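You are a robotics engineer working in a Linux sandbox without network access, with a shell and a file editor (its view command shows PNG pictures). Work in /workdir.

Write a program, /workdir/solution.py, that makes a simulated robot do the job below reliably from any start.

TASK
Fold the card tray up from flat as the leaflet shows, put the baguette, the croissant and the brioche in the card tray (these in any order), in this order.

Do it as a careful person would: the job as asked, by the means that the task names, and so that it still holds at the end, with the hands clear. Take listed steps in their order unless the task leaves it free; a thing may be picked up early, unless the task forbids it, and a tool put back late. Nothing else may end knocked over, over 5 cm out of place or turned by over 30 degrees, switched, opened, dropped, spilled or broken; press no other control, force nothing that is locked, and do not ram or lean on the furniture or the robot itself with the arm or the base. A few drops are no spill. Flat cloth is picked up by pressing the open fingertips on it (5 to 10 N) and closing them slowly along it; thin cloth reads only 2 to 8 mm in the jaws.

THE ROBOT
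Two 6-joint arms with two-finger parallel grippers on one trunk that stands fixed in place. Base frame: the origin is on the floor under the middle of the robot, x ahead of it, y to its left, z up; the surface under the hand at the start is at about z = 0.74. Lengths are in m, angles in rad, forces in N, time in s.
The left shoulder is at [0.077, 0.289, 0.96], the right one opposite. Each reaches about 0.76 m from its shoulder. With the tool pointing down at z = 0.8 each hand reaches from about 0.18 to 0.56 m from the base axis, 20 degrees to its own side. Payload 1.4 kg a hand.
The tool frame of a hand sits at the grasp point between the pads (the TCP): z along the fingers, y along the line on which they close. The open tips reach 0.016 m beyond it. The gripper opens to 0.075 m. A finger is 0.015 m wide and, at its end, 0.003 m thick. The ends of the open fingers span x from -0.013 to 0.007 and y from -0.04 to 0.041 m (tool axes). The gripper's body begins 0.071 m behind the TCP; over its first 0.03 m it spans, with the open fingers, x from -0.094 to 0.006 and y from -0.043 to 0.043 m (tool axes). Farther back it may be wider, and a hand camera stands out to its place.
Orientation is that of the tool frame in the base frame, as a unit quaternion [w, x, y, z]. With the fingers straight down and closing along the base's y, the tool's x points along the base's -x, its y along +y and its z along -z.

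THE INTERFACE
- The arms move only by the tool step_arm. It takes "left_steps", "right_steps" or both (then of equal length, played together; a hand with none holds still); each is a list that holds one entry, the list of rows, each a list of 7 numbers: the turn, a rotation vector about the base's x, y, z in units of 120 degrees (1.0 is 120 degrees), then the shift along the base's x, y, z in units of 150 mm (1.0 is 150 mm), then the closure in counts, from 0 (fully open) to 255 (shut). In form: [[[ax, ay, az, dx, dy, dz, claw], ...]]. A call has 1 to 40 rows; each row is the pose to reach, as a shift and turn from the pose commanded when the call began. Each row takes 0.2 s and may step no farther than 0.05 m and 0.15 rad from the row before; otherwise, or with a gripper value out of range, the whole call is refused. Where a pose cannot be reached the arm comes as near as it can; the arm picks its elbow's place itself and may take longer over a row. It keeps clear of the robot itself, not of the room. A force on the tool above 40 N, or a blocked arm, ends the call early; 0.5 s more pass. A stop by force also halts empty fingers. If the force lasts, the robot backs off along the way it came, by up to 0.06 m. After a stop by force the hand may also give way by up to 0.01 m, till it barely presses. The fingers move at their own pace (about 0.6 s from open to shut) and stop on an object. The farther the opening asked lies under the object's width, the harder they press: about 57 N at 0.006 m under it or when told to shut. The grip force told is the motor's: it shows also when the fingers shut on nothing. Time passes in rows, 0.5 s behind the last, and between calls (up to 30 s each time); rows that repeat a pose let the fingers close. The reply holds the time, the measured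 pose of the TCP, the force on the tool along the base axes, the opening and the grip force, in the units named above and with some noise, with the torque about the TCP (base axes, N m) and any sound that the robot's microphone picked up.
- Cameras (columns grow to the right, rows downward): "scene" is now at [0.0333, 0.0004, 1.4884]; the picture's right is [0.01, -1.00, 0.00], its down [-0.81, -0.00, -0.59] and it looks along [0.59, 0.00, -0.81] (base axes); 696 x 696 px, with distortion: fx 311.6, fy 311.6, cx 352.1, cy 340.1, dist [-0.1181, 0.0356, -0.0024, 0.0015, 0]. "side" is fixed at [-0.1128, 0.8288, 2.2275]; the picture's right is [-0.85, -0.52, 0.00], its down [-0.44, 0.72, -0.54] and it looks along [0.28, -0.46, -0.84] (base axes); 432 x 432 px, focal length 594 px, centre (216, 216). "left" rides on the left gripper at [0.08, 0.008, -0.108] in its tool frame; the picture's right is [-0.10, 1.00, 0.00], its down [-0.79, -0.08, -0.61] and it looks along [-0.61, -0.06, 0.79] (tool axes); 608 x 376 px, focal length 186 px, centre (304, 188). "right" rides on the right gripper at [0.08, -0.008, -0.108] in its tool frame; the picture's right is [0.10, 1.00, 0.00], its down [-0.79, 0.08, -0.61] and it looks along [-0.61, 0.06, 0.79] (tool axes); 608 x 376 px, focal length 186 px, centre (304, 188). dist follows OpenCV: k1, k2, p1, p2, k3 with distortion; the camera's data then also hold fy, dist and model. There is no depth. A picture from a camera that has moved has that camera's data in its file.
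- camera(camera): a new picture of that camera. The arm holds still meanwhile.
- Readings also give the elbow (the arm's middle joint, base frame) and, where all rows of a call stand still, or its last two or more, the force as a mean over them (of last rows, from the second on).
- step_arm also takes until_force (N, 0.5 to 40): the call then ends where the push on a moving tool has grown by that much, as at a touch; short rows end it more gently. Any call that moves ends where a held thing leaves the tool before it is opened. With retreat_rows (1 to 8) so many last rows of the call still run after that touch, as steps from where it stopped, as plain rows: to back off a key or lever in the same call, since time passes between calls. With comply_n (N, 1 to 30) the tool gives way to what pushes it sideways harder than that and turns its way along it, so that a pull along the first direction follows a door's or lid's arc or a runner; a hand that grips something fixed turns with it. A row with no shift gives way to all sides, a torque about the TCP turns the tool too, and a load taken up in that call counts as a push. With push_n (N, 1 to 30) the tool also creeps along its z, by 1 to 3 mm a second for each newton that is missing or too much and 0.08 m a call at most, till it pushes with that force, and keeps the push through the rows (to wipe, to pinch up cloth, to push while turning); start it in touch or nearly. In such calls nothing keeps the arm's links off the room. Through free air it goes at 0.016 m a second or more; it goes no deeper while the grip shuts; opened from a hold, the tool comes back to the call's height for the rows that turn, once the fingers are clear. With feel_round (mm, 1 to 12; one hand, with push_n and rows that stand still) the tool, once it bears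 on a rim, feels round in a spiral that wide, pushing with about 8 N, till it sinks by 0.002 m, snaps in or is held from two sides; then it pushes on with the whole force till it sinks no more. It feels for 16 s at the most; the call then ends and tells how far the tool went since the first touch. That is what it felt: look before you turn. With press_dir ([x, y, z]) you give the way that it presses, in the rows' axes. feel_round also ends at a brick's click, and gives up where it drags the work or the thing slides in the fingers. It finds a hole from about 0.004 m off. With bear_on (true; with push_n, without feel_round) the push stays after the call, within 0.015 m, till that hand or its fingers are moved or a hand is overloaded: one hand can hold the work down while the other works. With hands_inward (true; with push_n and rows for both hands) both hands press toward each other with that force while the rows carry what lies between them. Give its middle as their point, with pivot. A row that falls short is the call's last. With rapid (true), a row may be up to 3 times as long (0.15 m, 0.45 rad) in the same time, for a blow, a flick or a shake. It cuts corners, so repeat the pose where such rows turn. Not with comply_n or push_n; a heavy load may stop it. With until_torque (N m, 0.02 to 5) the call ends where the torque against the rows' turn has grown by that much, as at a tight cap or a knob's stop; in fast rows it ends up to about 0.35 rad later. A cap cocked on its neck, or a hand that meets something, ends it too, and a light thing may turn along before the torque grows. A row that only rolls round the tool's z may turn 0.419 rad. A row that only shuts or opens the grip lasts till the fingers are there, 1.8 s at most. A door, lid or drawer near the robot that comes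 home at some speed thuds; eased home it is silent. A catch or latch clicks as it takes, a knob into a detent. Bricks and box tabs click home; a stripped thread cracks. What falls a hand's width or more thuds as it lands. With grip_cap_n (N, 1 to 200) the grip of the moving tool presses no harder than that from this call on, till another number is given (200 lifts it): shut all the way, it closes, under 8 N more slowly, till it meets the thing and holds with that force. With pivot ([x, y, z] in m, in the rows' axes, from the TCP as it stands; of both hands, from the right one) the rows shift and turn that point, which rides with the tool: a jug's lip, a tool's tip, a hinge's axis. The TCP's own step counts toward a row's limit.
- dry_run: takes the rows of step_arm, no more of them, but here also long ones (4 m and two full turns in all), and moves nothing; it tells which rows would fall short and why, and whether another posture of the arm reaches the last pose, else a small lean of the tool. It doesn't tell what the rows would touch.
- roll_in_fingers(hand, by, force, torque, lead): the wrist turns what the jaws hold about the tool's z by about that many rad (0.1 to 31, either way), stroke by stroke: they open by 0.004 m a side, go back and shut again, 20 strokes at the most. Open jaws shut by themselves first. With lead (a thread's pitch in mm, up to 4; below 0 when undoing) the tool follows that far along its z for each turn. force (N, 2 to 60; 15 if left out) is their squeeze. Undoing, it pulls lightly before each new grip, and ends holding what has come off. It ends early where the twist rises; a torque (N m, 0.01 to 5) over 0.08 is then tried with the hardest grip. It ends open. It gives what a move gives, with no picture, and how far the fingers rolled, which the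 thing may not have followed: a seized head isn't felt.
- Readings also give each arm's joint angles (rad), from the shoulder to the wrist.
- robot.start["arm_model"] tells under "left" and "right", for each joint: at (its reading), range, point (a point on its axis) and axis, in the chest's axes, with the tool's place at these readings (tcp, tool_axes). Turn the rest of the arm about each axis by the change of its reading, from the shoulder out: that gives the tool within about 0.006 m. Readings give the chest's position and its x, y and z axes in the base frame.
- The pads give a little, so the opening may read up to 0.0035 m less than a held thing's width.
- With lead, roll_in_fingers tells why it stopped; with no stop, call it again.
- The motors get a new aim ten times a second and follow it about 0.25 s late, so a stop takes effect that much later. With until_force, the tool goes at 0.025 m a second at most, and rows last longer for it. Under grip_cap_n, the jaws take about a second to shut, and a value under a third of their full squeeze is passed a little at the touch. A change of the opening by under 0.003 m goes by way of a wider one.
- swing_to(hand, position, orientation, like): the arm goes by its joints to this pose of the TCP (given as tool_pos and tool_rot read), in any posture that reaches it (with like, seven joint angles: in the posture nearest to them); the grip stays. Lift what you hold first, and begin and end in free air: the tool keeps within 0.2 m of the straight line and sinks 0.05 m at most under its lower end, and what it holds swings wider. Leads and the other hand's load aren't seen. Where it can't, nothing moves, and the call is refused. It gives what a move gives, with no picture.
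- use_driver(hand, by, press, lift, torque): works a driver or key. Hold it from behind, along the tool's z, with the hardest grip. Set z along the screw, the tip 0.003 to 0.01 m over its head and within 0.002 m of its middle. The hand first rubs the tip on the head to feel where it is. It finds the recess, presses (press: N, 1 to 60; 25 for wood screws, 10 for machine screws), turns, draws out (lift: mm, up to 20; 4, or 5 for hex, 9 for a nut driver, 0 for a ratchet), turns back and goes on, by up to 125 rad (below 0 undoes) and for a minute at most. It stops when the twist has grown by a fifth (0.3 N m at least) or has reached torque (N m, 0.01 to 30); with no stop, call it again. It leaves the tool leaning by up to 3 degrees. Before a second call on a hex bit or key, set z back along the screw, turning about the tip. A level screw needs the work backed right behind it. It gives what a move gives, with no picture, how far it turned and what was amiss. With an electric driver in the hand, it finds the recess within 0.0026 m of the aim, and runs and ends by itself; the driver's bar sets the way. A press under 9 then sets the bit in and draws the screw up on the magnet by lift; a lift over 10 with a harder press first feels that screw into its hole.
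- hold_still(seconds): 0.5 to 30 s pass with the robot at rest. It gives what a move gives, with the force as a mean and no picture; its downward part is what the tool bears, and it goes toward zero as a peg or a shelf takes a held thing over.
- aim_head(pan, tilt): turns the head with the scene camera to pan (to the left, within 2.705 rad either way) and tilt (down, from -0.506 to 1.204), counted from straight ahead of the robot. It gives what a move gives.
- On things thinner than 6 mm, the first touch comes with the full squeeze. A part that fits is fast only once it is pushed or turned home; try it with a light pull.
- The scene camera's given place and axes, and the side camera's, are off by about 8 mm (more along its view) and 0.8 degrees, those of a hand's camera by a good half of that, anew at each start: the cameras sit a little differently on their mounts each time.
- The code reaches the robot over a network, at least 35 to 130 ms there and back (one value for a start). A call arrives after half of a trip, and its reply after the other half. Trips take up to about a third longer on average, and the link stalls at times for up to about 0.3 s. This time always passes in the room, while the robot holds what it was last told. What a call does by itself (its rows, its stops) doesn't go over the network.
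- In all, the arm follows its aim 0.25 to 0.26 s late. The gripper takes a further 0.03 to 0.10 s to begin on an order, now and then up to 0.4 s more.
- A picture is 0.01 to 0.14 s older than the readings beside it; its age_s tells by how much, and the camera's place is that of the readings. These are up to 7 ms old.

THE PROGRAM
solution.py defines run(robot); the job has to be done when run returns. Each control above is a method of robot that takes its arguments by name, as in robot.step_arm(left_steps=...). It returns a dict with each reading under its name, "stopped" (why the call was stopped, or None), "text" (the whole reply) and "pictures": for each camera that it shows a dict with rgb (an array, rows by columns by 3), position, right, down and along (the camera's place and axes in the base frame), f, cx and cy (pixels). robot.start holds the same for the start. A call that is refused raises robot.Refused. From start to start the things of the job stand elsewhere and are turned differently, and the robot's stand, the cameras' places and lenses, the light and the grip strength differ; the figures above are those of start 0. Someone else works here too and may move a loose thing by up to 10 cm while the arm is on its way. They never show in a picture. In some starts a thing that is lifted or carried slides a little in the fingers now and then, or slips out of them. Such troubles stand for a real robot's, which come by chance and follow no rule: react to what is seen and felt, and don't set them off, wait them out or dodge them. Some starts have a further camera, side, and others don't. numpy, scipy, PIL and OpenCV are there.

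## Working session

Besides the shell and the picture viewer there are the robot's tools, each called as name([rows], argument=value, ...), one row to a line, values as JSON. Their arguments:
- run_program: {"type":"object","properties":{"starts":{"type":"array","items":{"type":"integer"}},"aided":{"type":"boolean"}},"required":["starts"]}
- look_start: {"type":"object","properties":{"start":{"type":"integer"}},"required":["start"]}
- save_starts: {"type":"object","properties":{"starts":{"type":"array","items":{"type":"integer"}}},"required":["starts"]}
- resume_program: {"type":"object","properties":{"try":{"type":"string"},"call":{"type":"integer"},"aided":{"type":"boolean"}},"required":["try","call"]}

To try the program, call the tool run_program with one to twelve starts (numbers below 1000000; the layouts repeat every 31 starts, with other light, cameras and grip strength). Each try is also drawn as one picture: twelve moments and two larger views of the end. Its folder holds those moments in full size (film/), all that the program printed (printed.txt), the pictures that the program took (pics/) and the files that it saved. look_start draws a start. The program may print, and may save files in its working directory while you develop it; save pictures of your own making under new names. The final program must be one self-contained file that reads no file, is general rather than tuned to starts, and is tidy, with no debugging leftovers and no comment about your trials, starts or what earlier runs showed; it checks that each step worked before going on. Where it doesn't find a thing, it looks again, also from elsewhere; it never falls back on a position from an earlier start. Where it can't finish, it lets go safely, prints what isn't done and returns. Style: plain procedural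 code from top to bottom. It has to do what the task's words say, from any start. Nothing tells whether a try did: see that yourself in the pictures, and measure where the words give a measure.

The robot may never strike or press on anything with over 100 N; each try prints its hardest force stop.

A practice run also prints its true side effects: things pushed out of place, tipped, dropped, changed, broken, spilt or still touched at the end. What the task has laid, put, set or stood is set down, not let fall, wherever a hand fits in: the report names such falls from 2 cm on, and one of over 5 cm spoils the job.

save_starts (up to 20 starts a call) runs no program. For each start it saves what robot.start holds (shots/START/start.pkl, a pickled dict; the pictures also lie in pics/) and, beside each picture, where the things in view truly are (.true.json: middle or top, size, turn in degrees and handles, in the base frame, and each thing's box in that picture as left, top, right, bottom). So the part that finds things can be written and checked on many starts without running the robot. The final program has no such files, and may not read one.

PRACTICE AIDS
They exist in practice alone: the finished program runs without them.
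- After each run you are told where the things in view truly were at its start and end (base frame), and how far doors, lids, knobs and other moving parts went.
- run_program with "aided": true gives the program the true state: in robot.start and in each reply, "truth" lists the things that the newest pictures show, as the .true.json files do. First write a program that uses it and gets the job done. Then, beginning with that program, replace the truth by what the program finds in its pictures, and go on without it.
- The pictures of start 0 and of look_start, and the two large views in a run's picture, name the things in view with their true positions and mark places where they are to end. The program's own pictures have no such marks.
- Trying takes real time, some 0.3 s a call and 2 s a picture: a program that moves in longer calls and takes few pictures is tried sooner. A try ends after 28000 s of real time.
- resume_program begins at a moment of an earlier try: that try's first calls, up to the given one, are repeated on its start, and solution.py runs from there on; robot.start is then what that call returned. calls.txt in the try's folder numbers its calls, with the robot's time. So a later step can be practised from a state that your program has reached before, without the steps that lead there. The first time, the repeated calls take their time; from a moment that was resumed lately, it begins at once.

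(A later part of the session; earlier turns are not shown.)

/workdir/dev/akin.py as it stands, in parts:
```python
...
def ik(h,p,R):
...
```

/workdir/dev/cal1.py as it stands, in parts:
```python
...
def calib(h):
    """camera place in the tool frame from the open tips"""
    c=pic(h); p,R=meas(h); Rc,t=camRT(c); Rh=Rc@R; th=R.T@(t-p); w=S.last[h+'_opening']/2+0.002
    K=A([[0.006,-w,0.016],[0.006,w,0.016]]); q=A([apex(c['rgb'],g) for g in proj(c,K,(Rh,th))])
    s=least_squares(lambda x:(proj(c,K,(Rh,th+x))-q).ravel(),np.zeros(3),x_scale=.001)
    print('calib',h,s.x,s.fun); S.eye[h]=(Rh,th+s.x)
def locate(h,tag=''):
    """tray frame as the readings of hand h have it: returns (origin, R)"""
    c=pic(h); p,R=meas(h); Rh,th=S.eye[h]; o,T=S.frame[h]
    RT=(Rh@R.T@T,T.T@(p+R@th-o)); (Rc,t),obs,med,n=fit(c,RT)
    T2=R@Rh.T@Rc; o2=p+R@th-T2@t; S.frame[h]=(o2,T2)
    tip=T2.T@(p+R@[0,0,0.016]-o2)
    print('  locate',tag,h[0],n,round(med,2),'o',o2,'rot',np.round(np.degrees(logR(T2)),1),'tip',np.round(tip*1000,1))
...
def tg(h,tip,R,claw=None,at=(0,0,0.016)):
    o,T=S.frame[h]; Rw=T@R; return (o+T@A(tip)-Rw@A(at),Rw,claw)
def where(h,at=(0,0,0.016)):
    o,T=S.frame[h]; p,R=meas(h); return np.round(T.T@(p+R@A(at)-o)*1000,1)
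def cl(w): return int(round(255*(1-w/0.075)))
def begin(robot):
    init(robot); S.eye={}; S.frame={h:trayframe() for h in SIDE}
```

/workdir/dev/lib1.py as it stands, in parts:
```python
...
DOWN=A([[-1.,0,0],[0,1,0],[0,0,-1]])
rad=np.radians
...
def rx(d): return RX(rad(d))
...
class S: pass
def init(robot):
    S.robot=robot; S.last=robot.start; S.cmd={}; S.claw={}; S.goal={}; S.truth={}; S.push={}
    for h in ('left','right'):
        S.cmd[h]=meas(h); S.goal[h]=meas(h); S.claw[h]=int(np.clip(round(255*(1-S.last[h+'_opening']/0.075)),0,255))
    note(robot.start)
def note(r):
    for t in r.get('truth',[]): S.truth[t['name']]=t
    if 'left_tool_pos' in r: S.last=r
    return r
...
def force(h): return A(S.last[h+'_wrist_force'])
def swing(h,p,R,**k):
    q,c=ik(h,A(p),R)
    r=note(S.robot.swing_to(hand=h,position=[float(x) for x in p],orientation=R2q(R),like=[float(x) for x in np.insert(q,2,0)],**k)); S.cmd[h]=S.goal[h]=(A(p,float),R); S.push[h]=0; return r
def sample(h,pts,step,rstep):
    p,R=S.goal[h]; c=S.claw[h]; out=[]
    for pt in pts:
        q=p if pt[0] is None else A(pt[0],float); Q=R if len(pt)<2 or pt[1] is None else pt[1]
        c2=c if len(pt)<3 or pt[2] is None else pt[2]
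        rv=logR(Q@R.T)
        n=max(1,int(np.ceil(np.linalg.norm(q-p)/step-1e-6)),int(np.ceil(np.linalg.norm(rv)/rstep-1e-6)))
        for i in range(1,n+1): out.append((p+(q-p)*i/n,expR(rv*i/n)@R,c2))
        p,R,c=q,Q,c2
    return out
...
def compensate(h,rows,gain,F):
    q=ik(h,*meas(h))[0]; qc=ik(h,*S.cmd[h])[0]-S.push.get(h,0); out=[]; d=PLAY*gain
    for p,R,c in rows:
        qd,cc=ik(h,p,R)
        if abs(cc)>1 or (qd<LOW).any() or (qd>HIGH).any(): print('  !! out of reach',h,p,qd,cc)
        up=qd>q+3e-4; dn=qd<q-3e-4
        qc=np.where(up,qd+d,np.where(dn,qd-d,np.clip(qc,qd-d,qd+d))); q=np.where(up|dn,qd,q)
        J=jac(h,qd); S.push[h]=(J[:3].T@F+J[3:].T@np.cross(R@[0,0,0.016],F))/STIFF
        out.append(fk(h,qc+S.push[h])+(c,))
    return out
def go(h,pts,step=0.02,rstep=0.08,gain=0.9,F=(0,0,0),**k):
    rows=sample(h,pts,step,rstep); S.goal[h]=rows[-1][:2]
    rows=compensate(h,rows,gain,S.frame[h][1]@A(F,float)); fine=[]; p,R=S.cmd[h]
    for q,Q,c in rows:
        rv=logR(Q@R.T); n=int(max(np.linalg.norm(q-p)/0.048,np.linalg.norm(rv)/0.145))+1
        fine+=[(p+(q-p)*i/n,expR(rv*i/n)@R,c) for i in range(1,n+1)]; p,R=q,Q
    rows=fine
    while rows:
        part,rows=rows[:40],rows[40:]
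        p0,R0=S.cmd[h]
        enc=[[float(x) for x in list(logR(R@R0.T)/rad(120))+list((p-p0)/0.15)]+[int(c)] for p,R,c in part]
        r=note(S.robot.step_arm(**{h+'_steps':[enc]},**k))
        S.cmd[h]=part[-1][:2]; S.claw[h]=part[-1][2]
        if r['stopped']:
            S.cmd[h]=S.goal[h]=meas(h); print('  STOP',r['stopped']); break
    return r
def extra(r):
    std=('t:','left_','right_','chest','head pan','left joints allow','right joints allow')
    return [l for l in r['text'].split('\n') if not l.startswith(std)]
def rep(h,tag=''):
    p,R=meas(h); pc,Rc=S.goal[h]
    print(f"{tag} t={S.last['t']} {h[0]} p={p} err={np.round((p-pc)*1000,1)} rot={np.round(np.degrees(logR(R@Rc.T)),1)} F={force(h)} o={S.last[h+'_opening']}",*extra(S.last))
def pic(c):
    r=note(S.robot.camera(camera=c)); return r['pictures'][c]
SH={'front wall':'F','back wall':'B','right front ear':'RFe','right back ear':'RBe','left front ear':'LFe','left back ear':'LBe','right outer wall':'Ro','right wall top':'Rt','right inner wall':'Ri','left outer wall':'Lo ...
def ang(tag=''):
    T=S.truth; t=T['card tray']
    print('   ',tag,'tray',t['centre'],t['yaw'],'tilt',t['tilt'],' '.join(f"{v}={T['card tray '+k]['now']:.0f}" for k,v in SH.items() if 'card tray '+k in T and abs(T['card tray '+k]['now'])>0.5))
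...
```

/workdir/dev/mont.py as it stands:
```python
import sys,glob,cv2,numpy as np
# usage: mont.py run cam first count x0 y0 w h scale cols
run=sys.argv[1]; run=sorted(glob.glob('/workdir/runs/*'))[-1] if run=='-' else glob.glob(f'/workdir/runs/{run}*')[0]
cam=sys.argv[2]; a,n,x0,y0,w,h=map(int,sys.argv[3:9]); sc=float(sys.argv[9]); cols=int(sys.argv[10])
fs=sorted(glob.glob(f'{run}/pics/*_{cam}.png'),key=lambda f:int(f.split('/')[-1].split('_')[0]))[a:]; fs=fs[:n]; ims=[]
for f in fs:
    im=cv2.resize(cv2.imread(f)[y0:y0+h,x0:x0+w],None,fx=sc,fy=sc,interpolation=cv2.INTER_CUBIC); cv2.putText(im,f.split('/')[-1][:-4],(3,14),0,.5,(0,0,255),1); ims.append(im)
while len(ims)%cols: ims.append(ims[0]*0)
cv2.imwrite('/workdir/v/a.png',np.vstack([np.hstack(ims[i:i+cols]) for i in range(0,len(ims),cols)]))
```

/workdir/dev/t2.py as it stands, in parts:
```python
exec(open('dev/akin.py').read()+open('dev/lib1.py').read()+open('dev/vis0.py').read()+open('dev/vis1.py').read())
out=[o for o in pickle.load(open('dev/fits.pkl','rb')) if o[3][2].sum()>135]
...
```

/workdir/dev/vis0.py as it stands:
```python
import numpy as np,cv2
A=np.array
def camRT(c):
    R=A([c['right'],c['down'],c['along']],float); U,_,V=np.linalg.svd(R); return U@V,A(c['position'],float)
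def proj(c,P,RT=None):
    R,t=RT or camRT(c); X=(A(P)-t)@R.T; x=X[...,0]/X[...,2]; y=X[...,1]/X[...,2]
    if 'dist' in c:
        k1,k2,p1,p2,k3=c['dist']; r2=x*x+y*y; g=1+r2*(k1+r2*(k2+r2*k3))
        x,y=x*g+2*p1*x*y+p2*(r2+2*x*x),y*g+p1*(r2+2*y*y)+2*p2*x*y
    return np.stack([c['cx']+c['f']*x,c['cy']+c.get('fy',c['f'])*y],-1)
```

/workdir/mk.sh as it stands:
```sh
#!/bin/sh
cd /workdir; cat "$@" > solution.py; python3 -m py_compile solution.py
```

run_program(starts=[1], aided=true)

```text
start 1: the program ran to its end; ended at 40 s after 36 calls; force stops 0; side effects: card tray is still touched; picture: runs/013_start1/film.png
truly, at the start (base frame, m): card tray middle [0.413, 0.098, 0.741], turned -84.0 degrees; baguette middle [0.496, -0.276, 0.77], turned -59.0 degrees; card tray inside top [0.417, 0.098, 0.742], turned -84.0 degrees; croissant middle [0.587, -0.426, 0.771], turned -59.0 degrees; brioche middle [0.515, -0.365, 0.78], turned -59.0 degrees; card tray front wall middle [0.303, 0.086, 0.741], turned to 0.0 degrees (shut 90.0, open 0.0); card tray right front ear middle [0.32, -0.061, 0.741], turned to 0.0 degrees (shut 90.0, open 0.0); card tray right outer wall middle [0.427, -0.035, 0.741], turned to 0.0 degrees (shut 90.0, open 0.0); card tray right wall top middle [0.43, -0.059, 0.741], turned to 0.0 degrees (shut 90.0, open 0.0); card tray right inner wall middle [0.432, -0.083, 0.741], turned to 0.0 degrees (shut 90.0, open 0.0); card tray left front ear middle [0.289, 0.233, 0.741], turned to 0.0 degrees (shut 90.0, open 0.0); card tray left outer wall middle [0.4, 0.23, 0.741], turned to 0.0 degrees (shut 90.0, open 0.0); card tray left wall top middle [0.397, 0.254, 0.741], turned to 0.0 degrees (shut 90.0,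 open 0.0); card tray back wall middle [0.523, 0.109, 0.741], turned to 0.0 degrees (shut 90.0, open 0.0); card tray right back ear middle [0.537, -0.038, 0.741], turned to 0.0 degrees (shut 90.0, open 0.0); card tray left inner wall middle [0.394, 0.278, 0.741], turned to 0.0 degrees (shut 90.0, open 0.0)
truly, at the end (base frame, m): card tray middle [0.414, 0.096, 0.741], turned -84.0 degrees; baguette middle [0.496, -0.276, 0.77], turned -59.0 degrees; card tray inside top [0.418, 0.097, 0.742], turned -84.0 degrees; croissant middle [0.587, -0.426, 0.771], turned -59.0 degrees; brioche middle [0.515, -0.365, 0.78], turned -59.0 degrees; card tray left inner wall middle [0.395, 0.277, 0.742], turned to 0.2 degrees (shut 90.0, open 0.0); card tray right outer wall middle [0.427, -0.036, 0.741], turned to 0.2 degrees (shut 90.0, open 0.0); card tray left wall top middle [0.398, 0.253, 0.741], turned to 0.3 degrees (shut 90.0, open 0.0); card tray left outer wall middle [0.4, 0.229, 0.741], turned to 0.5 degrees (shut 90.0, open 0.0); card tray right wall top middle [0.43, -0.06, 0.741], turned to -0.0 degrees (shut 90.0, open 0.0); card tray right inner wall middle [0.432, -0.084, 0.741], turned to -0.0 degrees (shut 90.0, open 0.0); card tray front wall middle [0.304, 0.085, 0.741], turned to 0.0 degrees (shut 90.0, open 0.0); card tray right front ear middle [0.32, -0.062, 0.741], turned to 0.0 degrees (shut 90.0, open 0.0); card tray left back ear middle [0.507, 0.255, 0.741], turned to 0.2 degrees (shut 90.0, open 0.0); card tray left front ear middle [0.29, 0.233, 0.741], turned to 0.2 degrees (shut 90.0, open 0.0); card tray back wall middle [0.524, 0.108, 0.741], turned to 0.1 degrees (shut 90.0, open 0.0)
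truly, parts that move: card tray front wall turns from 90 (shut) to 0 (open) degrees: 0 at the start, 0 to 0 on the way, 0 at the end; card tray right front ear turns from 90 (shut) to 0 (open) degrees: 0 at the start, 0 to 0 on the way, 0 at the end; card tray right outer wall turns from 90 (shut) to 0 (open) degrees: 0 at the start, 0 to 0.2 on the way, 0.2 at the end; card tray right wall top turns from 90 (shut) to 0 (open) degrees: 0 at the start, 0 to 0 on the way, -0 at the end; card tray right inner wall turns from 90 (shut) to 0 (open) degrees: 0 at the start, 0 to 0 on the way, -0 at the end; card tray left front ear turns from 90 (shut) to 0 (open) degrees: 0 at the start, 0 to 0.2 on the way, 0.2 at the end; card tray left outer wall turns from 90 (shut) to 0 (open) degrees: 0 at the start, 0 to 0.5 on the way, 0.5 at the end; card tray left wall top turns from 90 (shut) to 0 (open) degrees: 0 at the start, 0 to 0.4 on the way, 0.3 at the end
calib left [-0.0021  0.0004  0.0009] [-0.0446 -0.5146  0.0431  0.4978]
  locate  l 143 0.06 o [0.4104 0.0982 0.7404] rot [0.3 1.1 7.8] tip [-29.1   1.  121.3]
 t=10.4 r p=[0.4127 0.024  0.7591] err=[-7.6 -4.4  2.1] rot=[-1.   0.8  0.2] F=[-4.4 -4.4 14.9] o=0.0
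  locate  l 142 0.06 o [0.4159 0.0973 0.7392] rot [-0.1  2.8  7.8] tip [ -9.6 188.2  39.1]
  TH 30 down [  1.7 211.5   1.4] [0.5 2.  7.3] [0.413, 0.098] 0 0.0 -0.0 -0.0
  push [  0.8 196.7   2.5] [2.8 9.6 2.3] [0.414, 0.096] 0 0.1 0.0 -0.0
  (0.2026, 0.01) [ -3.7 183.8  11.9] [-0.5  0.3 -2.9] [0.414, 0.096] 0 0.5 0.4 0.2
  (0.1996, 0.02) [ -6.  170.1  25.4] [ 0.9  1.3 -3.9] [0.414, 0.096] 0 0.5 0.4 0.2
  (0.1946, 0.025) [ -4.3 165.9  32. ] [-0.7  1.1 -2.4] [0.414, 0.096] 0 0.5 0.4 0.2
  (0.1876, 0.028) [ -6.2 157.4  32.5] [ 5.1  1.6 -1.8] [0.414, 0.096] 0 0.5 0.4 0.2
  (0.1776, 0.028) [ -5.3 153.2  33.3] [ 4.   1.4 -1.6] [0.414, 0.096] 0 0.5 0.4 0.2
  (0.1676, 0.028) [ -2.7 152.6  30.3] [ 5.2  1.5 -1.1] [0.414, 0.096] 0 0.5 0.4 0.2
  (0.15760000000000002, 0.028) [ -2.6 150.6  28.2] [ 3.1  2.4 -1.8] [0.414, 0.096] 0 0.5 0.4 0.2
  (0.1676, 0.028) [  0.4 168.   28. ] [-4.2 -1.7  0.6] [0.414, 0.096] 0 0.5 0.4 0.2
  (0.1776, 0.02) [ -0.5 177.7  19.3] [-1.  -0.2  2.1] [0.414, 0.096] 0 0.5 0.4 0.2
  (0.1926, 0.02) [ -0.2 192.5  20.9] [-5.7 -2.7  0.4] [0.414, 0.096] 0 0.5 0.4 0.2
  (0.2226, 0.02) [  0.1 223.   21.4] [-6.  -2.5  1.5] [0.414, 0.096] 0 0.5 0.4 0.2
  wait [  0.4 223.8  21.3] [-3.8 -2.1  1. ] [0.414, 0.096] 0 0.5 0.3 0.2
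    end tray [0.414, 0.096, 0.741] -84.0 tilt 0
```

```bash
cd /workdir; python3 dev/mont.py 012 left 2 12 230 170 200 130 2.2 3; ls runs/012_start1/pics | head -30
```

```text
000_left.json
000_left.png
000_right.json
000_right.png
000_scene.json
000_scene.png
000_side.json
000_side.png
004_left.json
004_left.png
005_left.json
005_left.png
013_left.json
013_left.png
017_left.json
017_left.png
024_left.json
024_left.png
028_left.json
028_left.png
032_left.json
032_left.png
039_left.json
039_left.png
043_left.json
043_left.png
047_left.json
047_left.png
054_left.json
054_left.png
```

View /workdir/v/a.png

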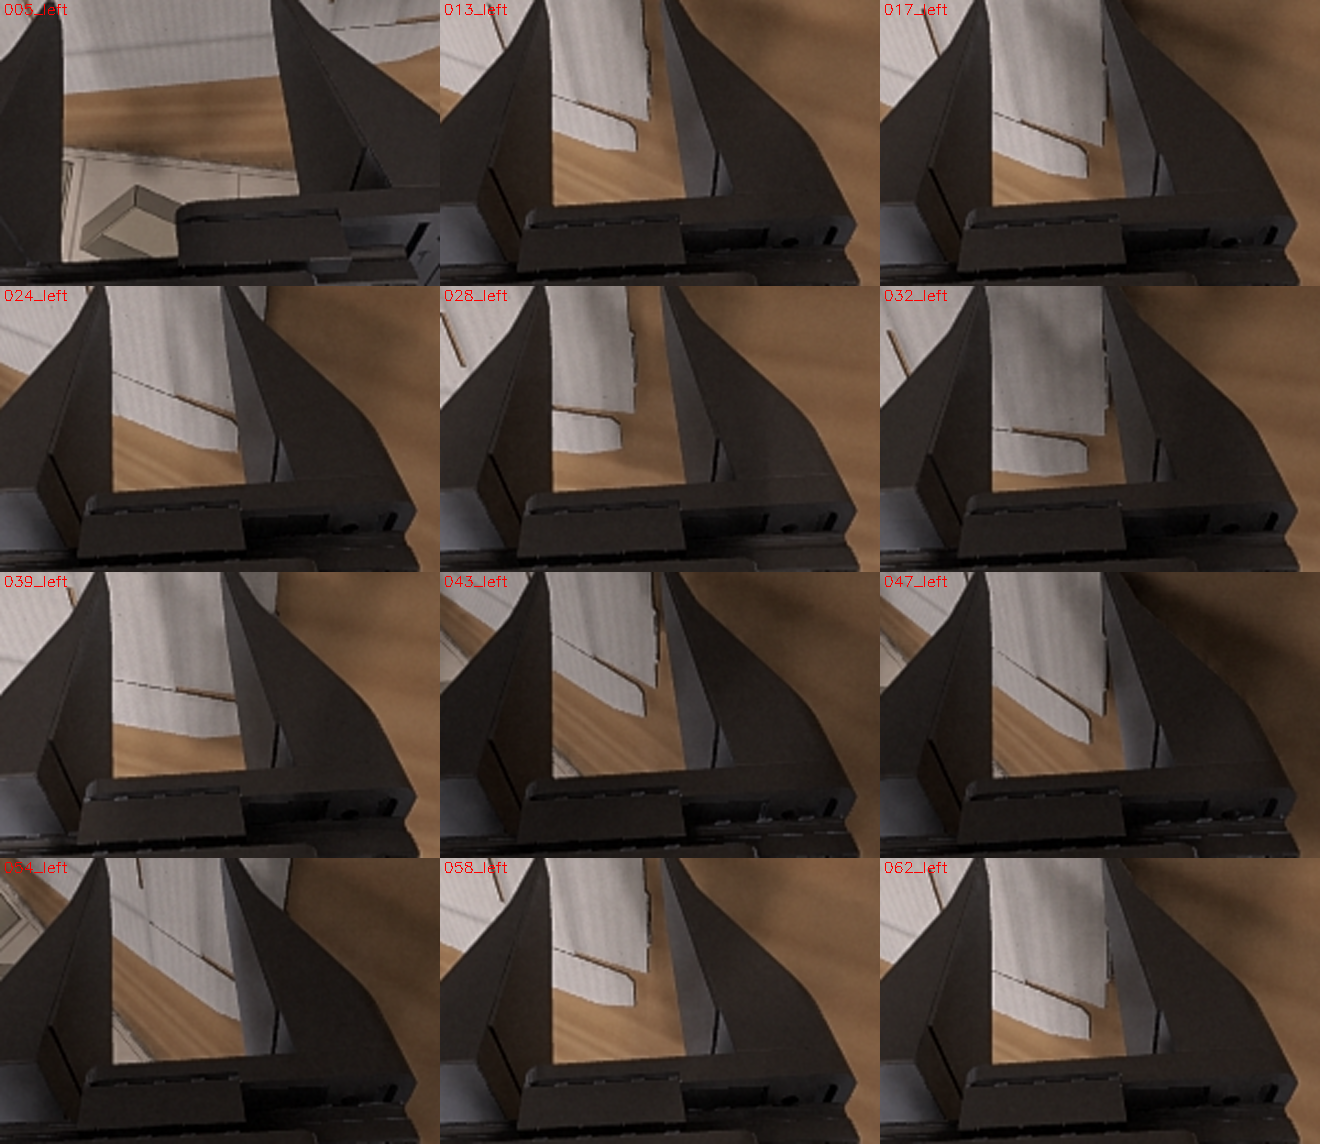

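```bash
cd /workdir; python3 - <<'EOF'
s=open('dev/lib1.py').read()
s=s.replace("""    for p,R,c in rows:
        qd,cc=ik(h,p,R)""","""    F0=S.F.get(h,np.zeros(3)); F1=F; S.F[h]=F1
    for i,(p,R,c) in enumerate(rows):
        F=F0+(F1-F0)*(i+1)/len(rows); qd,cc=ik(h,p,R)""")
s=s.replace("S.truth={}; S.push={}","S.truth={}; S.push={}; S.F={}")
s=s.replace("S.push[h]=0; return r","S.push[h]=0; S.F[h]=np.zeros(3); return r")
s=s.replace("def sample(h,pts,step,rstep):","def sample(h,pts,step,rstep,least=1):")
s=s.replace("n=max(1,int(np.ceil(np.linalg.norm(q-p)/step-1e-6))","n=max(least,int(np.ceil(np.linalg.norm(q-p)/step-1e-6))")
s=s.replace("F=(0,0,0),**k):\n    rows=sample(h,pts,step,rstep)","F=(0,0,0),n=1,**k):\n    rows=sample(h,pts,step,rstep,n)")
open('dev/lib1.py','w').write(s)
EOF
cat > dev/e8.py <<'EOF'
def now(n): return S.truth['card tray '+n]['now']
def run(robot):
    begin(robot); h='left'
    swing('right',[0.25,-0.4,0.95],DOWN)
    swing(h,*tg(h,[-0.03,0,0.12],DOWN)[:2]); go(h,[(None,None,0)]*2); calib(h); locate(h)
    go(h,[tg(h,[0,0.2,0.1],DOWN)])
    r='right'; swing(r,*tg(r,[0,-0.07,0.08],DOWN)[:2]); go(r,[tg(r,[0,-0.07,0.01],DOWN,255)]); go(r,[tg(r,[0,-0.07,0.0],DOWN,255)],F=(0,0,-12),step=0.005); rep(r)
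    w=0.074; at=(0.001,w/2,0.016); E=0.2026
    def st(tag): print(' ',tag,where(h,at),force(h),S.truth['card tray']['centre'][:2],S.truth['card tray']['tilt'],now('left outer wall'),now('left wall top'),now('left inner wall'),*extra(S.last))
    th,push=12,8
    R=rx(-th)@DOWN; zz=0.002*np.sin(rad(th))-0.001
    go(h,[tg(h,[0,E+0.015,0.05],R,cl(w),at),tg(h,[0,E+0.015,0.02],R,cl(w),at)]); locate(h)
    go(h,[tg(h,[0,E+0.006,0.006],R,None,at)],step=0.005)
    go(h,[tg(h,[0,E+0.006,zz],R,None,at)],step=0.005,F=(0,0,-2.5)); st(f'TH {th} down')
    go(h,[tg(h,[0,E,zz],R,None,at)],n=6,F=(0,-push,-3)); st('push'); pic(h)
    go(h,[tg(h,[0,E,0.003],R,None,at)],n=8,F=(0,-push,0.5)); st('rise')
    for u,z,f,t in [(E,0.01,8,15),(E-0.003,0.02,8,25),(E-0.008,0.025,8,30),(E-0.015,0.028,8,35),(E-0.025,0.028,6,35),(E-0.035,0.028,4,35),(E-0.045,0.028,2,35)]:
        R=rx(-t)@DOWN; go(h,[tg(h,[0,u,z],R,None,at)],n=5,F=(0,-f,0.5)); st((u,z)); pic(h)
    for u,z in [(E-0.035,0.028),(E-0.025,0.02),(E-0.01,0.02),(E+0.02,0.02)]:
        go(h,[tg(h,[0,u,z],R,None,at)],step=0.005); st((u,z))
    pic(h); note(robot.hold_still(seconds=10)); st('wait')
    pic('scene'); ang('end')
EOF
./mk.sh dev/akin.py dev/lib1.py dev/vis0.py dev/vis1.py dev/cal1.py dev/e8.py
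```

```text
(no output)
```

run_program(starts=[1], aided=true)

```text
start 1: the program ran to its end; ended at 46 s after 37 calls; force stops 0; side effects: card tray is still touched; picture: runs/014_start1/film.png
truly, at the start (base frame, m): card tray middle [0.413, 0.098, 0.741], turned -84.0 degrees; baguette middle [0.496, -0.276, 0.77], turned -59.0 degrees; card tray inside top [0.417, 0.098, 0.742], turned -84.0 degrees; croissant middle [0.587, -0.426, 0.771], turned -59.0 degrees; brioche middle [0.515, -0.365, 0.78], turned -59.0 degrees; card tray front wall middle [0.303, 0.086, 0.741], turned to 0.0 degrees (shut 90.0, open 0.0); card tray right front ear middle [0.32, -0.061, 0.741], turned to 0.0 degrees (shut 90.0, open 0.0); card tray right outer wall middle [0.427, -0.035, 0.741], turned to 0.0 degrees (shut 90.0, open 0.0); card tray right wall top middle [0.43, -0.059, 0.741], turned to 0.0 degrees (shut 90.0, open 0.0); card tray right inner wall middle [0.432, -0.083, 0.741], turned to 0.0 degrees (shut 90.0, open 0.0); card tray left front ear middle [0.289, 0.233, 0.741], turned to 0.0 degrees (shut 90.0, open 0.0); card tray left outer wall middle [0.4, 0.23, 0.741], turned to 0.0 degrees (shut 90.0, open 0.0); card tray left wall top middle [0.397, 0.254, 0.741], turned to 0.0 degrees (shut 90.0, open 0.0); card tray back wall middle [0.523, 0.109, 0.741], turned to 0.0 degrees (shut 90.0, open 0.0); card tray right back ear middle [0.537, -0.038, 0.741], turned to 0.0 degrees (shut 90.0, open 0.0); card tray left inner wall middle [0.394, 0.278, 0.741], turned to 0.0 degrees (shut 90.0, open 0.0)
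truly, at the end (base frame, m): card tray middle [0.413, 0.098, 0.741], turned -84.0 degrees; baguette middle [0.496, -0.276, 0.77], turned -59.0 degrees; card tray inside top [0.417, 0.098, 0.742], turned -84.0 degrees; croissant middle [0.587, -0.426, 0.771], turned -59.0 degrees; brioche middle [0.515, -0.365, 0.78], turned -59.0 degrees; card tray left inner wall middle [0.395, 0.278, 0.741], turned to 0.0 degrees (shut 90.0, open 0.0); card tray right outer wall middle [0.427, -0.035, 0.741], turned to 0.0 degrees (shut 90.0, open 0.0); card tray left wall top middle [0.397, 0.254, 0.741], turned to -0.0 degrees (shut 90.0, open 0.0); card tray right wall top middle [0.43, -0.059, 0.741], turned to -0.0 degrees (shut 90.0, open 0.0); card tray left outer wall middle [0.4, 0.23, 0.741], turned to 0.0 degrees (shut 90.0, open 0.0); card tray right inner wall middle [0.432, -0.083, 0.741], turned to -0.0 degrees (shut 90.0, open 0.0); card tray front wall middle [0.303, 0.086, 0.741], turned to 0.0 degrees (shut 90.0, open 0.0); card tray right front ear middle [0.32, -0.061, 0.741], turned to 0.0 degrees (shut 90.0, open 0.0); card tray left back ear middle [0.506, 0.256, 0.741], turned to -0.0 degrees (shut 90.0, open 0.0); card tray left front ear middle [0.289, 0.233, 0.741], turned to -0.0 degrees (shut 90.0, open 0.0); card tray right back ear middle [0.537, -0.038, 0.741], turned to 0.0 degrees (shut 90.0, open 0.0)
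truly, parts that move: card tray front wall turns from 90 (shut) to 0 (open) degrees: 0 at the start, 0 to 0 on the way, 0 at the end; card tray right front ear turns from 90 (shut) to 0 (open) degrees: 0 at the start, 0 to 0 on the way, 0 at the end; card tray right outer wall turns from 90 (shut) to 0 (open) degrees: 0 at the start, 0 to 0 on the way, 0 at the end; card tray right wall top turns from 90 (shut) to 0 (open) degrees: 0 at the start, 0 to 0 on the way, -0 at the end; card tray right inner wall turns from 90 (shut) to 0 (open) degrees: 0 at the start, 0 to 0 on the way, -0 at the end; card tray left front ear turns from 90 (shut) to 0 (open) degrees: 0 at the start, 0 to 0 on the way, -0 at the end; card tray left outer wall turns from 90 (shut) to 0 (open) degrees: 0 at the start, 0 to 0.3 on the way, 0 at the end; card tray left wall top turns from 90 (shut) to 0 (open) degrees: 0 at the start, 0 to 0 on the way, -0 at the end
calib left [-0.0019  0.0006  0.0009] [-0.052  -0.6132  0.0502  0.5924]
  locate  l 141 0.05 o [0.4101 0.0984 0.7404] rot [0.3 1.1 7.9] tip [-27.7  -0.5 121.6]
 t=10.4 r p=[0.4133 0.0235 0.7591] err=[-7.  -4.9  2.1] rot=[-0.8  0.8  0.1] F=[-2.8 -4.2 15.4] o=0.0
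  locate  l 94 0.06 o [0.4181 0.0986 0.7388] rot [0.1 2.1 8.2] tip [ -9.4 181.6  29.5]
  TH 12 down [  1.1 209.9   0.4] [3.2 0.1 7.6] [0.413, 0.098] 0 0.0 -0.0 -0.0
  push [  1.3 197.    0.3] [-6.7  6.3  4.2] [0.413, 0.098] 0 0.0 -0.0 -0.0
  rise [  0.7 197.7   2.9] [-0.6  4.6 -3.4] [0.413, 0.097] 0 0.3 -0.0 -0.0
  (0.2026, 0.01) [ -7.7 170.2  10. ] [ 2.9 -1.2 -2.9] [0.413, 0.097] 0 0.0 -0.0 -0.0
  (0.1996, 0.02) [ -5.9 169.6  24. ] [ 0.7 -1.1 -4. ] [0.413, 0.097] 0 0.0 -0.0 -0.0
  (0.1946, 0.025) [ -6.2 164.6  31.9] [-3.8 -2.   0.4] [0.413, 0.098] 0 0.0 -0.0 -0.0
  (0.1876, 0.028) [ -5.4 159.7  38.4] [-4.6 -2.3  1. ] [0.413, 0.098] 0 0.0 -0.0 -0.0
  (0.1776, 0.028) [ -5.2 153.4  34.9] [ 3.8  3.1 -1.5] [0.413, 0.098] 0 0.0 -0.0 -0.0
  (0.1676, 0.028) [ -2.6 150.9  33.1] [ 3.1  2.  -1. ] [0.413, 0.098] 0 0.0 -0.0 0.0
  (0.15760000000000002, 0.028) [ -2.9 150.8  27.9] [ 3.6  2.4 -1.6] [0.413, 0.098] 0 0.0 -0.0 0.0
  (0.1676, 0.028) [ -1.9 167.9  27.2] [-4.4 -1.4  0.8] [0.413, 0.098] 0 0.0 -0.0 0.0
  (0.1776, 0.02) [ -0.9 177.7  19.4] [-0.2  0.1  3.5] [0.413, 0.098] 0 0.0 -0.0 0.0
  (0.1926, 0.02) [ -0.9 193.3  20.5] [-4.3 -1.9  0.7] [0.413, 0.098] 0 0.0 -0.0 0.0
  (0.2226, 0.02) [  1.  222.9  21.7] [-4.5 -2.8  1.4] [0.413, 0.098] 0 0.0 -0.0 0.0
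  wait [  1.3 223.4  21.6] [-4.2 -2.4  0.9] [0.413, 0.098] 0 0.0 -0.0 0.0
    end tray [0.413, 0.098, 0.741] -84.0 tilt 0
```

```bash
cd /workdir; python3 dev/mont.py 014 left 3 2 320 130 80 80 7 2; cp v/a.png v/b.png;  python3 dev/mont.py 012 left 12 3 290 130 80 80 5 3; python3 -c "
import cv2,numpy as np
a=cv2.imread('v/a.png');b=cv2.imread('v/b.png');w=max(a.shape[1],b.shape[1])
p=lambda x:np.pad(x,((0,0),(0,w-x.shape[1]),(0,0)))
cv2.imwrite('v/a.png',np.vstack([p(b),p(a)]))"
```

```text
(no output)
```

View /workdir/v/a.png

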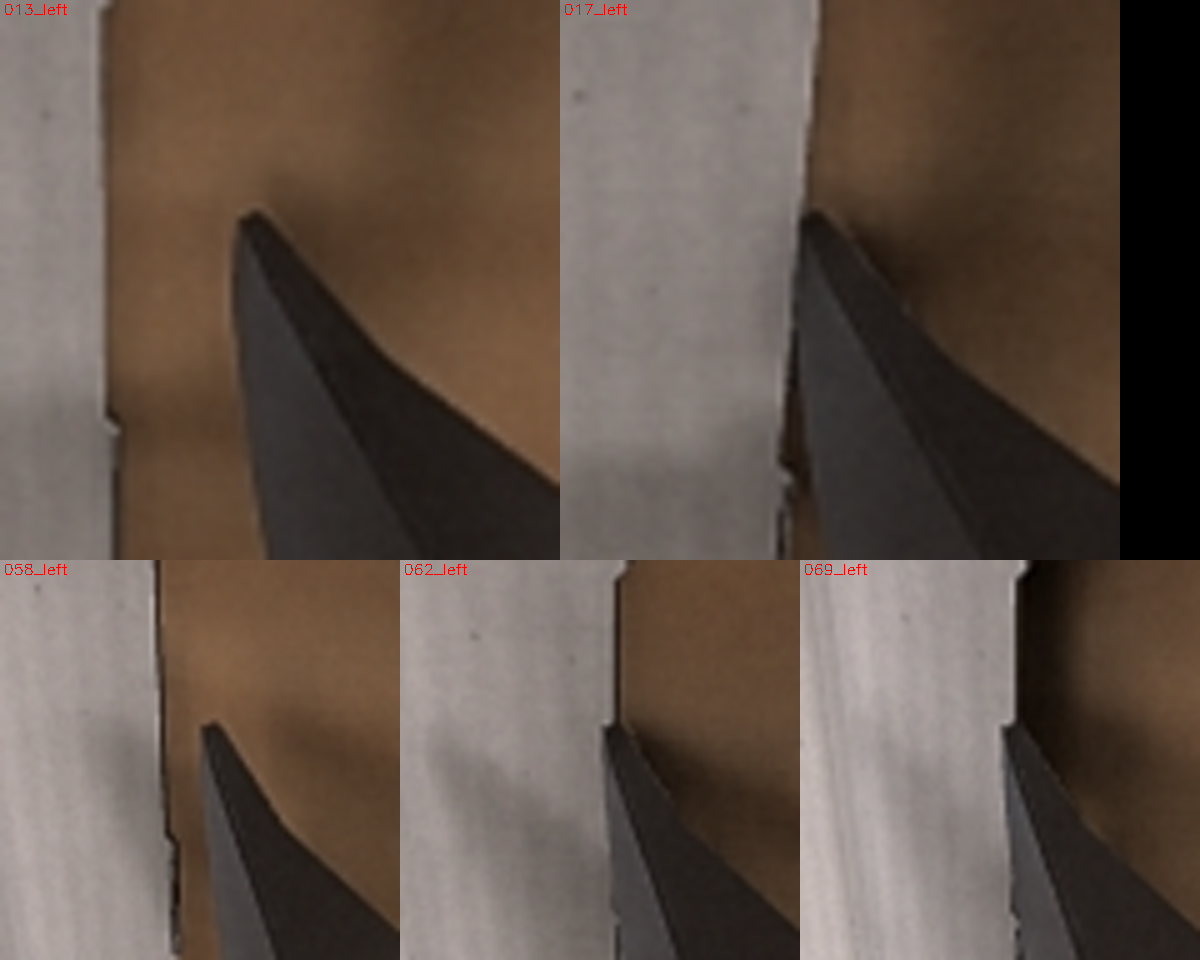

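```bash
cd /workdir; tail -16 runs/012_start1/calls.txt | cut -c1-260
```

```text
52 48.9 s step_arm
53 49.9 s step_arm
54 49.9 s camera
55 50.7 s step_arm
56 51.5 s step_arm
57 52.3 s step_arm
58 53.3 s step_arm
59 54.5 s step_arm
60 54.6 s camera
61 55.8 s step_arm
62 57.0 s step_arm
63 58.4 s step_arm
64 59.7 s step_arm
65 59.7 s camera
66 62.7 s step_arm
67 62.8 s camera
```

```bash
cd /workdir; cat > dev/e9.py <<'EOF'
def now(n): return S.truth['card tray '+n]['now']
def run(robot):
    begin(robot); h='left'; pic('scene'); o,T=S.frame[h]; at=(0.001,0.02,0.016)
    def st(tag): print(' ',tag,where(h,at),force(h),S.truth['card tray']['centre'][:2],S.truth['card tray']['tilt'],now('left outer wall'),now('left wall top'),now('left inner wall'),*extra(S.last))
    def rel(du,dz,n=3):
        d=T@[0,du/1000,dz/1000]/0.15
        note(robot.step_arm(left_steps=[[[0,0,0]+[float(x) for x in d*(i+1)/n]+[cl(0.04)] for i in range(n)]])); st((du,dz))
    st('start')
    for du,dz in [(-3,2),(-3,2),(-3,2),(-3,2),(-3,2),(-3,2),(-3,2),(-3,2),(-4,1),(-4,1),(-4,0),(-4,0),(-5,0),(-5,0),(-5,0),(-5,0)]: rel(du,dz)
    pic(h); pic('scene')
    for du,dz in [(10,0),(10,0),(10,0),(10,0),(20,0),(20,0),(20,0)]: rel(du,dz)
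    note(robot.hold_still(seconds=10)); st('wait')
EOF
./mk.sh dev/akin.py dev/lib1.py dev/vis0.py dev/vis1.py dev/cal1.py dev/e9.py
```

```text
(no output)
```

resume_program(try="012_start1", call=60, aided=true)

```text
start 1: the program ran to its end; ended at 93 s after 27 calls; force stops 0; side effects: card tray is still touched; picture: runs/015_start1/film.png
truly, at the start (base frame, m): card tray middle [0.413, 0.098, 0.741], turned -84.0 degrees; baguette middle [0.496, -0.276, 0.77], turned -59.0 degrees; card tray inside top [0.417, 0.098, 0.742], turned -84.0 degrees; croissant middle [0.587, -0.426, 0.771], turned -59.0 degrees; brioche middle [0.515, -0.365, 0.78], turned -59.0 degrees; card tray front wall middle [0.303, 0.086, 0.741], turned to 0.0 degrees (shut 90.0, open 0.0); card tray right front ear middle [0.32, -0.061, 0.741], turned to 0.0 degrees (shut 90.0, open 0.0); card tray right outer wall middle [0.427, -0.035, 0.741], turned to 0.0 degrees (shut 90.0, open 0.0); card tray right wall top middle [0.43, -0.059, 0.741], turned to 0.0 degrees (shut 90.0, open 0.0); card tray right inner wall middle [0.432, -0.083, 0.741], turned to 0.0 degrees (shut 90.0, open 0.0); card tray left front ear middle [0.289, 0.233, 0.741], turned to 0.0 degrees (shut 90.0, open 0.0); card tray left outer wall middle [0.4, 0.23, 0.741], turned to 0.0 degrees (shut 90.0, open 0.0); card tray left wall top middle [0.397, 0.254, 0.741], turned to 0.0 degrees (shut 90.0, open 0.0); card tray back wall middle [0.523, 0.109, 0.741], turned to 0.0 degrees (shut 90.0, open 0.0); card tray right back ear middle [0.537, -0.038, 0.741], turned to 0.0 degrees (shut 90.0, open 0.0); card tray left inner wall middle [0.394, 0.278, 0.741], turned to 0.0 degrees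 (shut 90.0, open 0.0)
truly, at the end (base frame, m): card tray middle [0.413, 0.097, 0.741], turned -84.0 degrees; baguette middle [0.496, -0.276, 0.77], turned -59.0 degrees; card tray inside top [0.417, 0.097, 0.742], turned -84.0 degrees; croissant middle [0.587, -0.426, 0.771], turned -59.0 degrees; brioche middle [0.515, -0.365, 0.78], turned -59.0 degrees; card tray right outer wall middle [0.427, -0.036, 0.741], turned to 0.1 degrees (shut 90.0, open 0.0); card tray left inner wall middle [0.395, 0.273, 0.754], turned to 30.6 degrees (shut 90.0, open 0.0); card tray right wall top middle [0.43, -0.06, 0.741], turned to -0.0 degrees (shut 90.0, open 0.0); card tray left wall top middle [0.397, 0.253, 0.741], turned to 5.1 degrees (shut 90.0, open 0.0); card tray left outer wall middle [0.4, 0.229, 0.741], turned to -0.0 degrees (shut 90.0, open 0.0); card tray right inner wall middle [0.432, -0.084, 0.741], turned to -0.0 degrees (shut 90.0, open 0.0); card tray front wall middle [0.303, 0.085, 0.741], turned to 0.0 degrees (shut 90.0, open 0.0); card tray right front ear middle [0.32, -0.062, 0.741], turned to 0.1 degrees (shut 90.0, open 0.0); card tray back wall middle [0.524, 0.108, 0.741], turned to 0.0 degrees (shut 90.0, open 0.0); card tray right back ear middle [0.537, -0.039, 0.741], turned to 0.1 degrees (shut 90.0, open 0.0); card tray left back ear middle [0.507, 0.255, 0.741], turned to -0.0 degrees (shut 90.0, open 0.0)
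truly, parts that move: card tray front wall turns from 90 (shut) to 0 (open) degrees: 0 at the start, 0 to 0.1 on the way, 0 at the end; card tray right front ear turns from 90 (shut) to 0 (open) degrees: 0 at the start, 0 to 0.1 on the way, 0.1 at the end; card tray right outer wall turns from 90 (shut) to 0 (open) degrees: 0 at the start, 0 to 0.1 on the way, 0.1 at the end; card tray right wall top turns from 90 (shut) to 0 (open) degrees: 0 at the start, 0 to 0 on the way, -0 at the end; card tray right inner wall turns from 90 (shut) to 0 (open) degrees: 0 at the start, 0 to 0 on the way, -0 at the end; card tray left front ear turns from 90 (shut) to 0 (open) degrees: 0 at the start, 0 to 0 on the way, -0 at the end; card tray left outer wall turns from 90 (shut) to 0 (open) degrees: 0 at the start, -0.1 to 4.4 on the way, -0 at the end; card tray left wall top turns from 90 (shut) to 0 (open) degrees: 0 at the start, -0.1 to 18.7 on the way, 5.1 at the end
  start [ -4.6 193.7  20.7] [-0.5  6.2 -3.5] [0.413, 0.097] 0 4.4 7.3 7.0 taken
  (-3, 2) [ -4.5 192.4  23.6] [-0.9  7.1 -2.1] [0.413, 0.097] 0 4.4 9.1 9.0
  (-3, 2) [ -4.2 190.7  26.8] [-0.8  7.6 -0.9] [0.413, 0.097] 0 4.1 11.8 11.7
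  (-3, 2) [ -4.2 187.   30. ] [-1.2  6.9 -0.7] [0.414, 0.097] 0 1.1 17.7 17.4
  (-3, 2) [ -3.8 182.6  34.3] [-0.7  6.6 -0.6] [0.414, 0.097] 0 -0.0 18.7 27.0
  (-3, 2) [ -3.5 179.   37.1] [1.1 5.6 1.8] [0.414, 0.097] 0 -0.0 18.7 33.4
  (-3, 2) [ -3.6 168.9  42.7] [0.2 4.2 2. ] [0.414, 0.097] 0 -0.1 18.7 50.4
  (-3, 2) [ -3.4 159.   45.7] [ 0.8  3.8 -0.1] [0.414, 0.097] 0 -0.0 18.7 64.6
  (-3, 2) [ -4.3 150.6  47.2] [ 1.2  0.5 -0.7] [0.414, 0.097] 0 0.0 5.1 30.7
  (-4, 1) [ -4.6 146.8  47.8] [ 2.8  1.7 -2. ] [0.414, 0.097] 0 0.0 5.1 30.7
  (-4, 1) [ -5.2 142.1  48. ] [ 1.7  1.9 -2. ] [0.414, 0.097] 0 0.0 5.1 30.7
  (-4, 0) [ -3.7 138.4  47.7] [ 2.2  1.4 -1.9] [0.414, 0.097] 0 0.0 5.1 30.7
  (-4, 0) [ -2.8 134.5  47.5] [ 4.7  1.9 -2.1] [0.414, 0.097] 0 0.0 5.1 30.7
  (-5, 0) [ -2.9 129.   47.8] [ 4.3  1.8 -1.7] [0.414, 0.097] 0 0.0 5.1 30.7
  (-5, 0) [ -2.7 124.   48.1] [ 4.4  2.1 -1.7] [0.414, 0.097] 0 -0.0 5.1 30.7
  (-5, 0) [ -2.  118.8  48.1] [ 5.3  1.4 -2.2] [0.414, 0.097] 0 -0.0 5.1 30.7
  (-5, 0) [ -2.  114.1  47.7] [ 5.1  1.7 -1.2] [0.414, 0.097] 0 -0.0 5.1 30.7
  (10, 0) [ -1.2 117.6  47.3] [ 4.3 -0.5 -2.7] [0.414, 0.097] 0 -0.0 5.1 30.7
  (10, 0) [ -1.8 128.1  47.6] [ 2.3 -0.4 -2. ] [0.414, 0.097] 0 -0.0 5.1 30.6
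  (10, 0) [ -3.6 138.   47.9] [ 1.1 -1.3 -1.8] [0.414, 0.097] 0 -0.0 5.1 30.6
  (10, 0) [ -5.3 148.2  48.2] [-1.5 -0.1 -1.9] [0.414, 0.097] 0 -0.0 5.1 30.6
  (20, 0) [ -4.8 167.8  51.2] [-3.  -1.3 -0.6] [0.414, 0.097] 0 -0.0 5.1 30.6
  (20, 0) [ -3.7 187.1  54.2] [-3.3 -2.3  0.3] [0.414, 0.097] 0 -0.0 5.1 30.6
  (20, 0) [  0.1 207.2  59. ] [-4.7 -2.3  0.6] [0.414, 0.097] 0 -0.0 5.1 30.6
  wait [  0.2 208.2  59.1] [-3.1 -1.8  1. ] [0.413, 0.097] 0 -0.0 5.1 30.6
```

```bash
cd /workdir; cat > dev/lay.py <<'EOF'
import json,glob,pickle,numpy as np,cv2
exec(open('dev/vis0.py').read())
ims=[]
for s in range(31):
    T={}
    for f in glob.glob(f'shots/{s}/pics/*.true.json'):
        d=json.load(open(f))
        for t in (d if isinstance(d,list) else d['things']): T[t['name']]=t
    st=pickle.load(open(f'shots/{s}/start.pkl','rb')); c=st['pictures']['scene']
    px=0.006; xs=np.arange(1.15,0,-px); ys=np.arange(0.75,-0.6,-px); X,Y=np.meshgrid(xs,ys,indexing='ij')
    uv=proj(c,np.stack([X,Y,X*0+0.74],-1)).astype(np.float32); im=cv2.remap(c['rgb'],uv[...,0],uv[...,1],cv2.INTER_LINEAR)[...,::-1].copy()
    P=lambda x,y:(int((0.75-y)/px),int((1.15-x)/px))
    for sy,col in((0.3,(255,0,0)),(-0.3,(0,0,255))):
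        for r in (0.52,0.65): cv2.circle(im,P(0.06,sy),int(r/px),col,1)
    cv2.putText(im,str(s),(3,14),0,.5,(0,255,0),2); ims.append(im)
    t=T['card tray']; b=T.get('wooden bread board',{})
    print(s,t['centre'][:2],round((t['yaw']+180)%180-90),'dR %.2f'%np.hypot(t['centre'][0]-.06,t['centre'][1]+.3),'board',b.get('centre',[0,0])[:2],b.get('yaw'))
while len(ims)%7: ims.append(ims[0]*0)
cv2.imwrite('v/a.png',np.vstack([np.hstack(ims[i:i+7]) for i in range(0,len(ims),7)]))
EOF
python3 dev/lay.py
```

```text
0 [0.397, 0.194] -11 dR 0.60 board [0.465, -0.233] -10.0
1 [0.413, 0.098] 6 dR 0.53 board [0, 0] None
2 [0.482, 0.202] -5 dR 0.66 board [0.463, -0.238] -121.0
3 [0.419, 0.308] -14 dR 0.71 board [0, 0] None
4 [0.522, 0.214] -15 dR 0.69 board [0, 0] None
5 [0.48, 0.07] 7 dR 0.56 board [0, 0] None
6 [0.498, 0.243] 25 dR 0.70 board [0, 0] None
7 [0.507, 0.244] 27 dR 0.70 board [0.469, -0.224] 167.0
8 [0.503, 0.098] 2 dR 0.60 board [0, 0] None
9 [0.427, 0.175] -6 dR 0.60 board [0, 0] None
10 [0.423, 0.191] 1 dR 0.61 board [0, 0] None
11 [0.407, 0.211] -25 dR 0.62 board [0.377, -0.237] 28.0
12 [0.428, 0.195] -15 dR 0.62 board [0.469, -0.194] 21.0
13 [0.461, 0.179] -29 dR 0.62 board [0.42, -0.228] 3.0
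14 [0.397, 0.146] -14 dR 0.56 board [0.433, -0.244] -107.0
15 [0.513, 0.246] -23 dR 0.71 board [0.556, -0.34] 157.0
16 [0.471, 0.235] 14 dR 0.67 board [0, 0] None
17 [0.447, 0.291] -31 dR 0.71 board [0.548, -0.268] -163.0
18 [0.434, 0.227] 10 dR 0.65 board [0, 0] None
19 [0.473, 0.135] -30 dR 0.60 board [0, 0] None
20 [0.389, 0.123] 7 dR 0.54 board [0.494, -0.301] 173.0
21 [0.416, 0.199] -9 dR 0.61 board [0.491, -0.241] 3.0
22 [0.374, 0.143] -32 dR 0.54 board [0, 0] None
23 [0.502, 0.284] -8 dR 0.73 board [0.489, -0.06] 98.0
24 [0.517, 0.196] -20 dR 0.67 board [0.55, -0.273] -19.0
25 [0.36, 0.242] 19 dR 0.62 board [0.441, -0.254] 31.0
26 [0.43, 0.119] -13 dR 0.56 board [0.451, -0.347] -89.0
27 [0.529, 0.374] -7 dR 0.82 board [0, 0] None
28 [0.447, 0.168] -9 dR 0.61 board [0, 0] None
29 [0.523, 0.311] 26 dR 0.77 board [0, 0] None
30 [0.422, 0.143] 27 dR 0.57 board [0, 0] None
```

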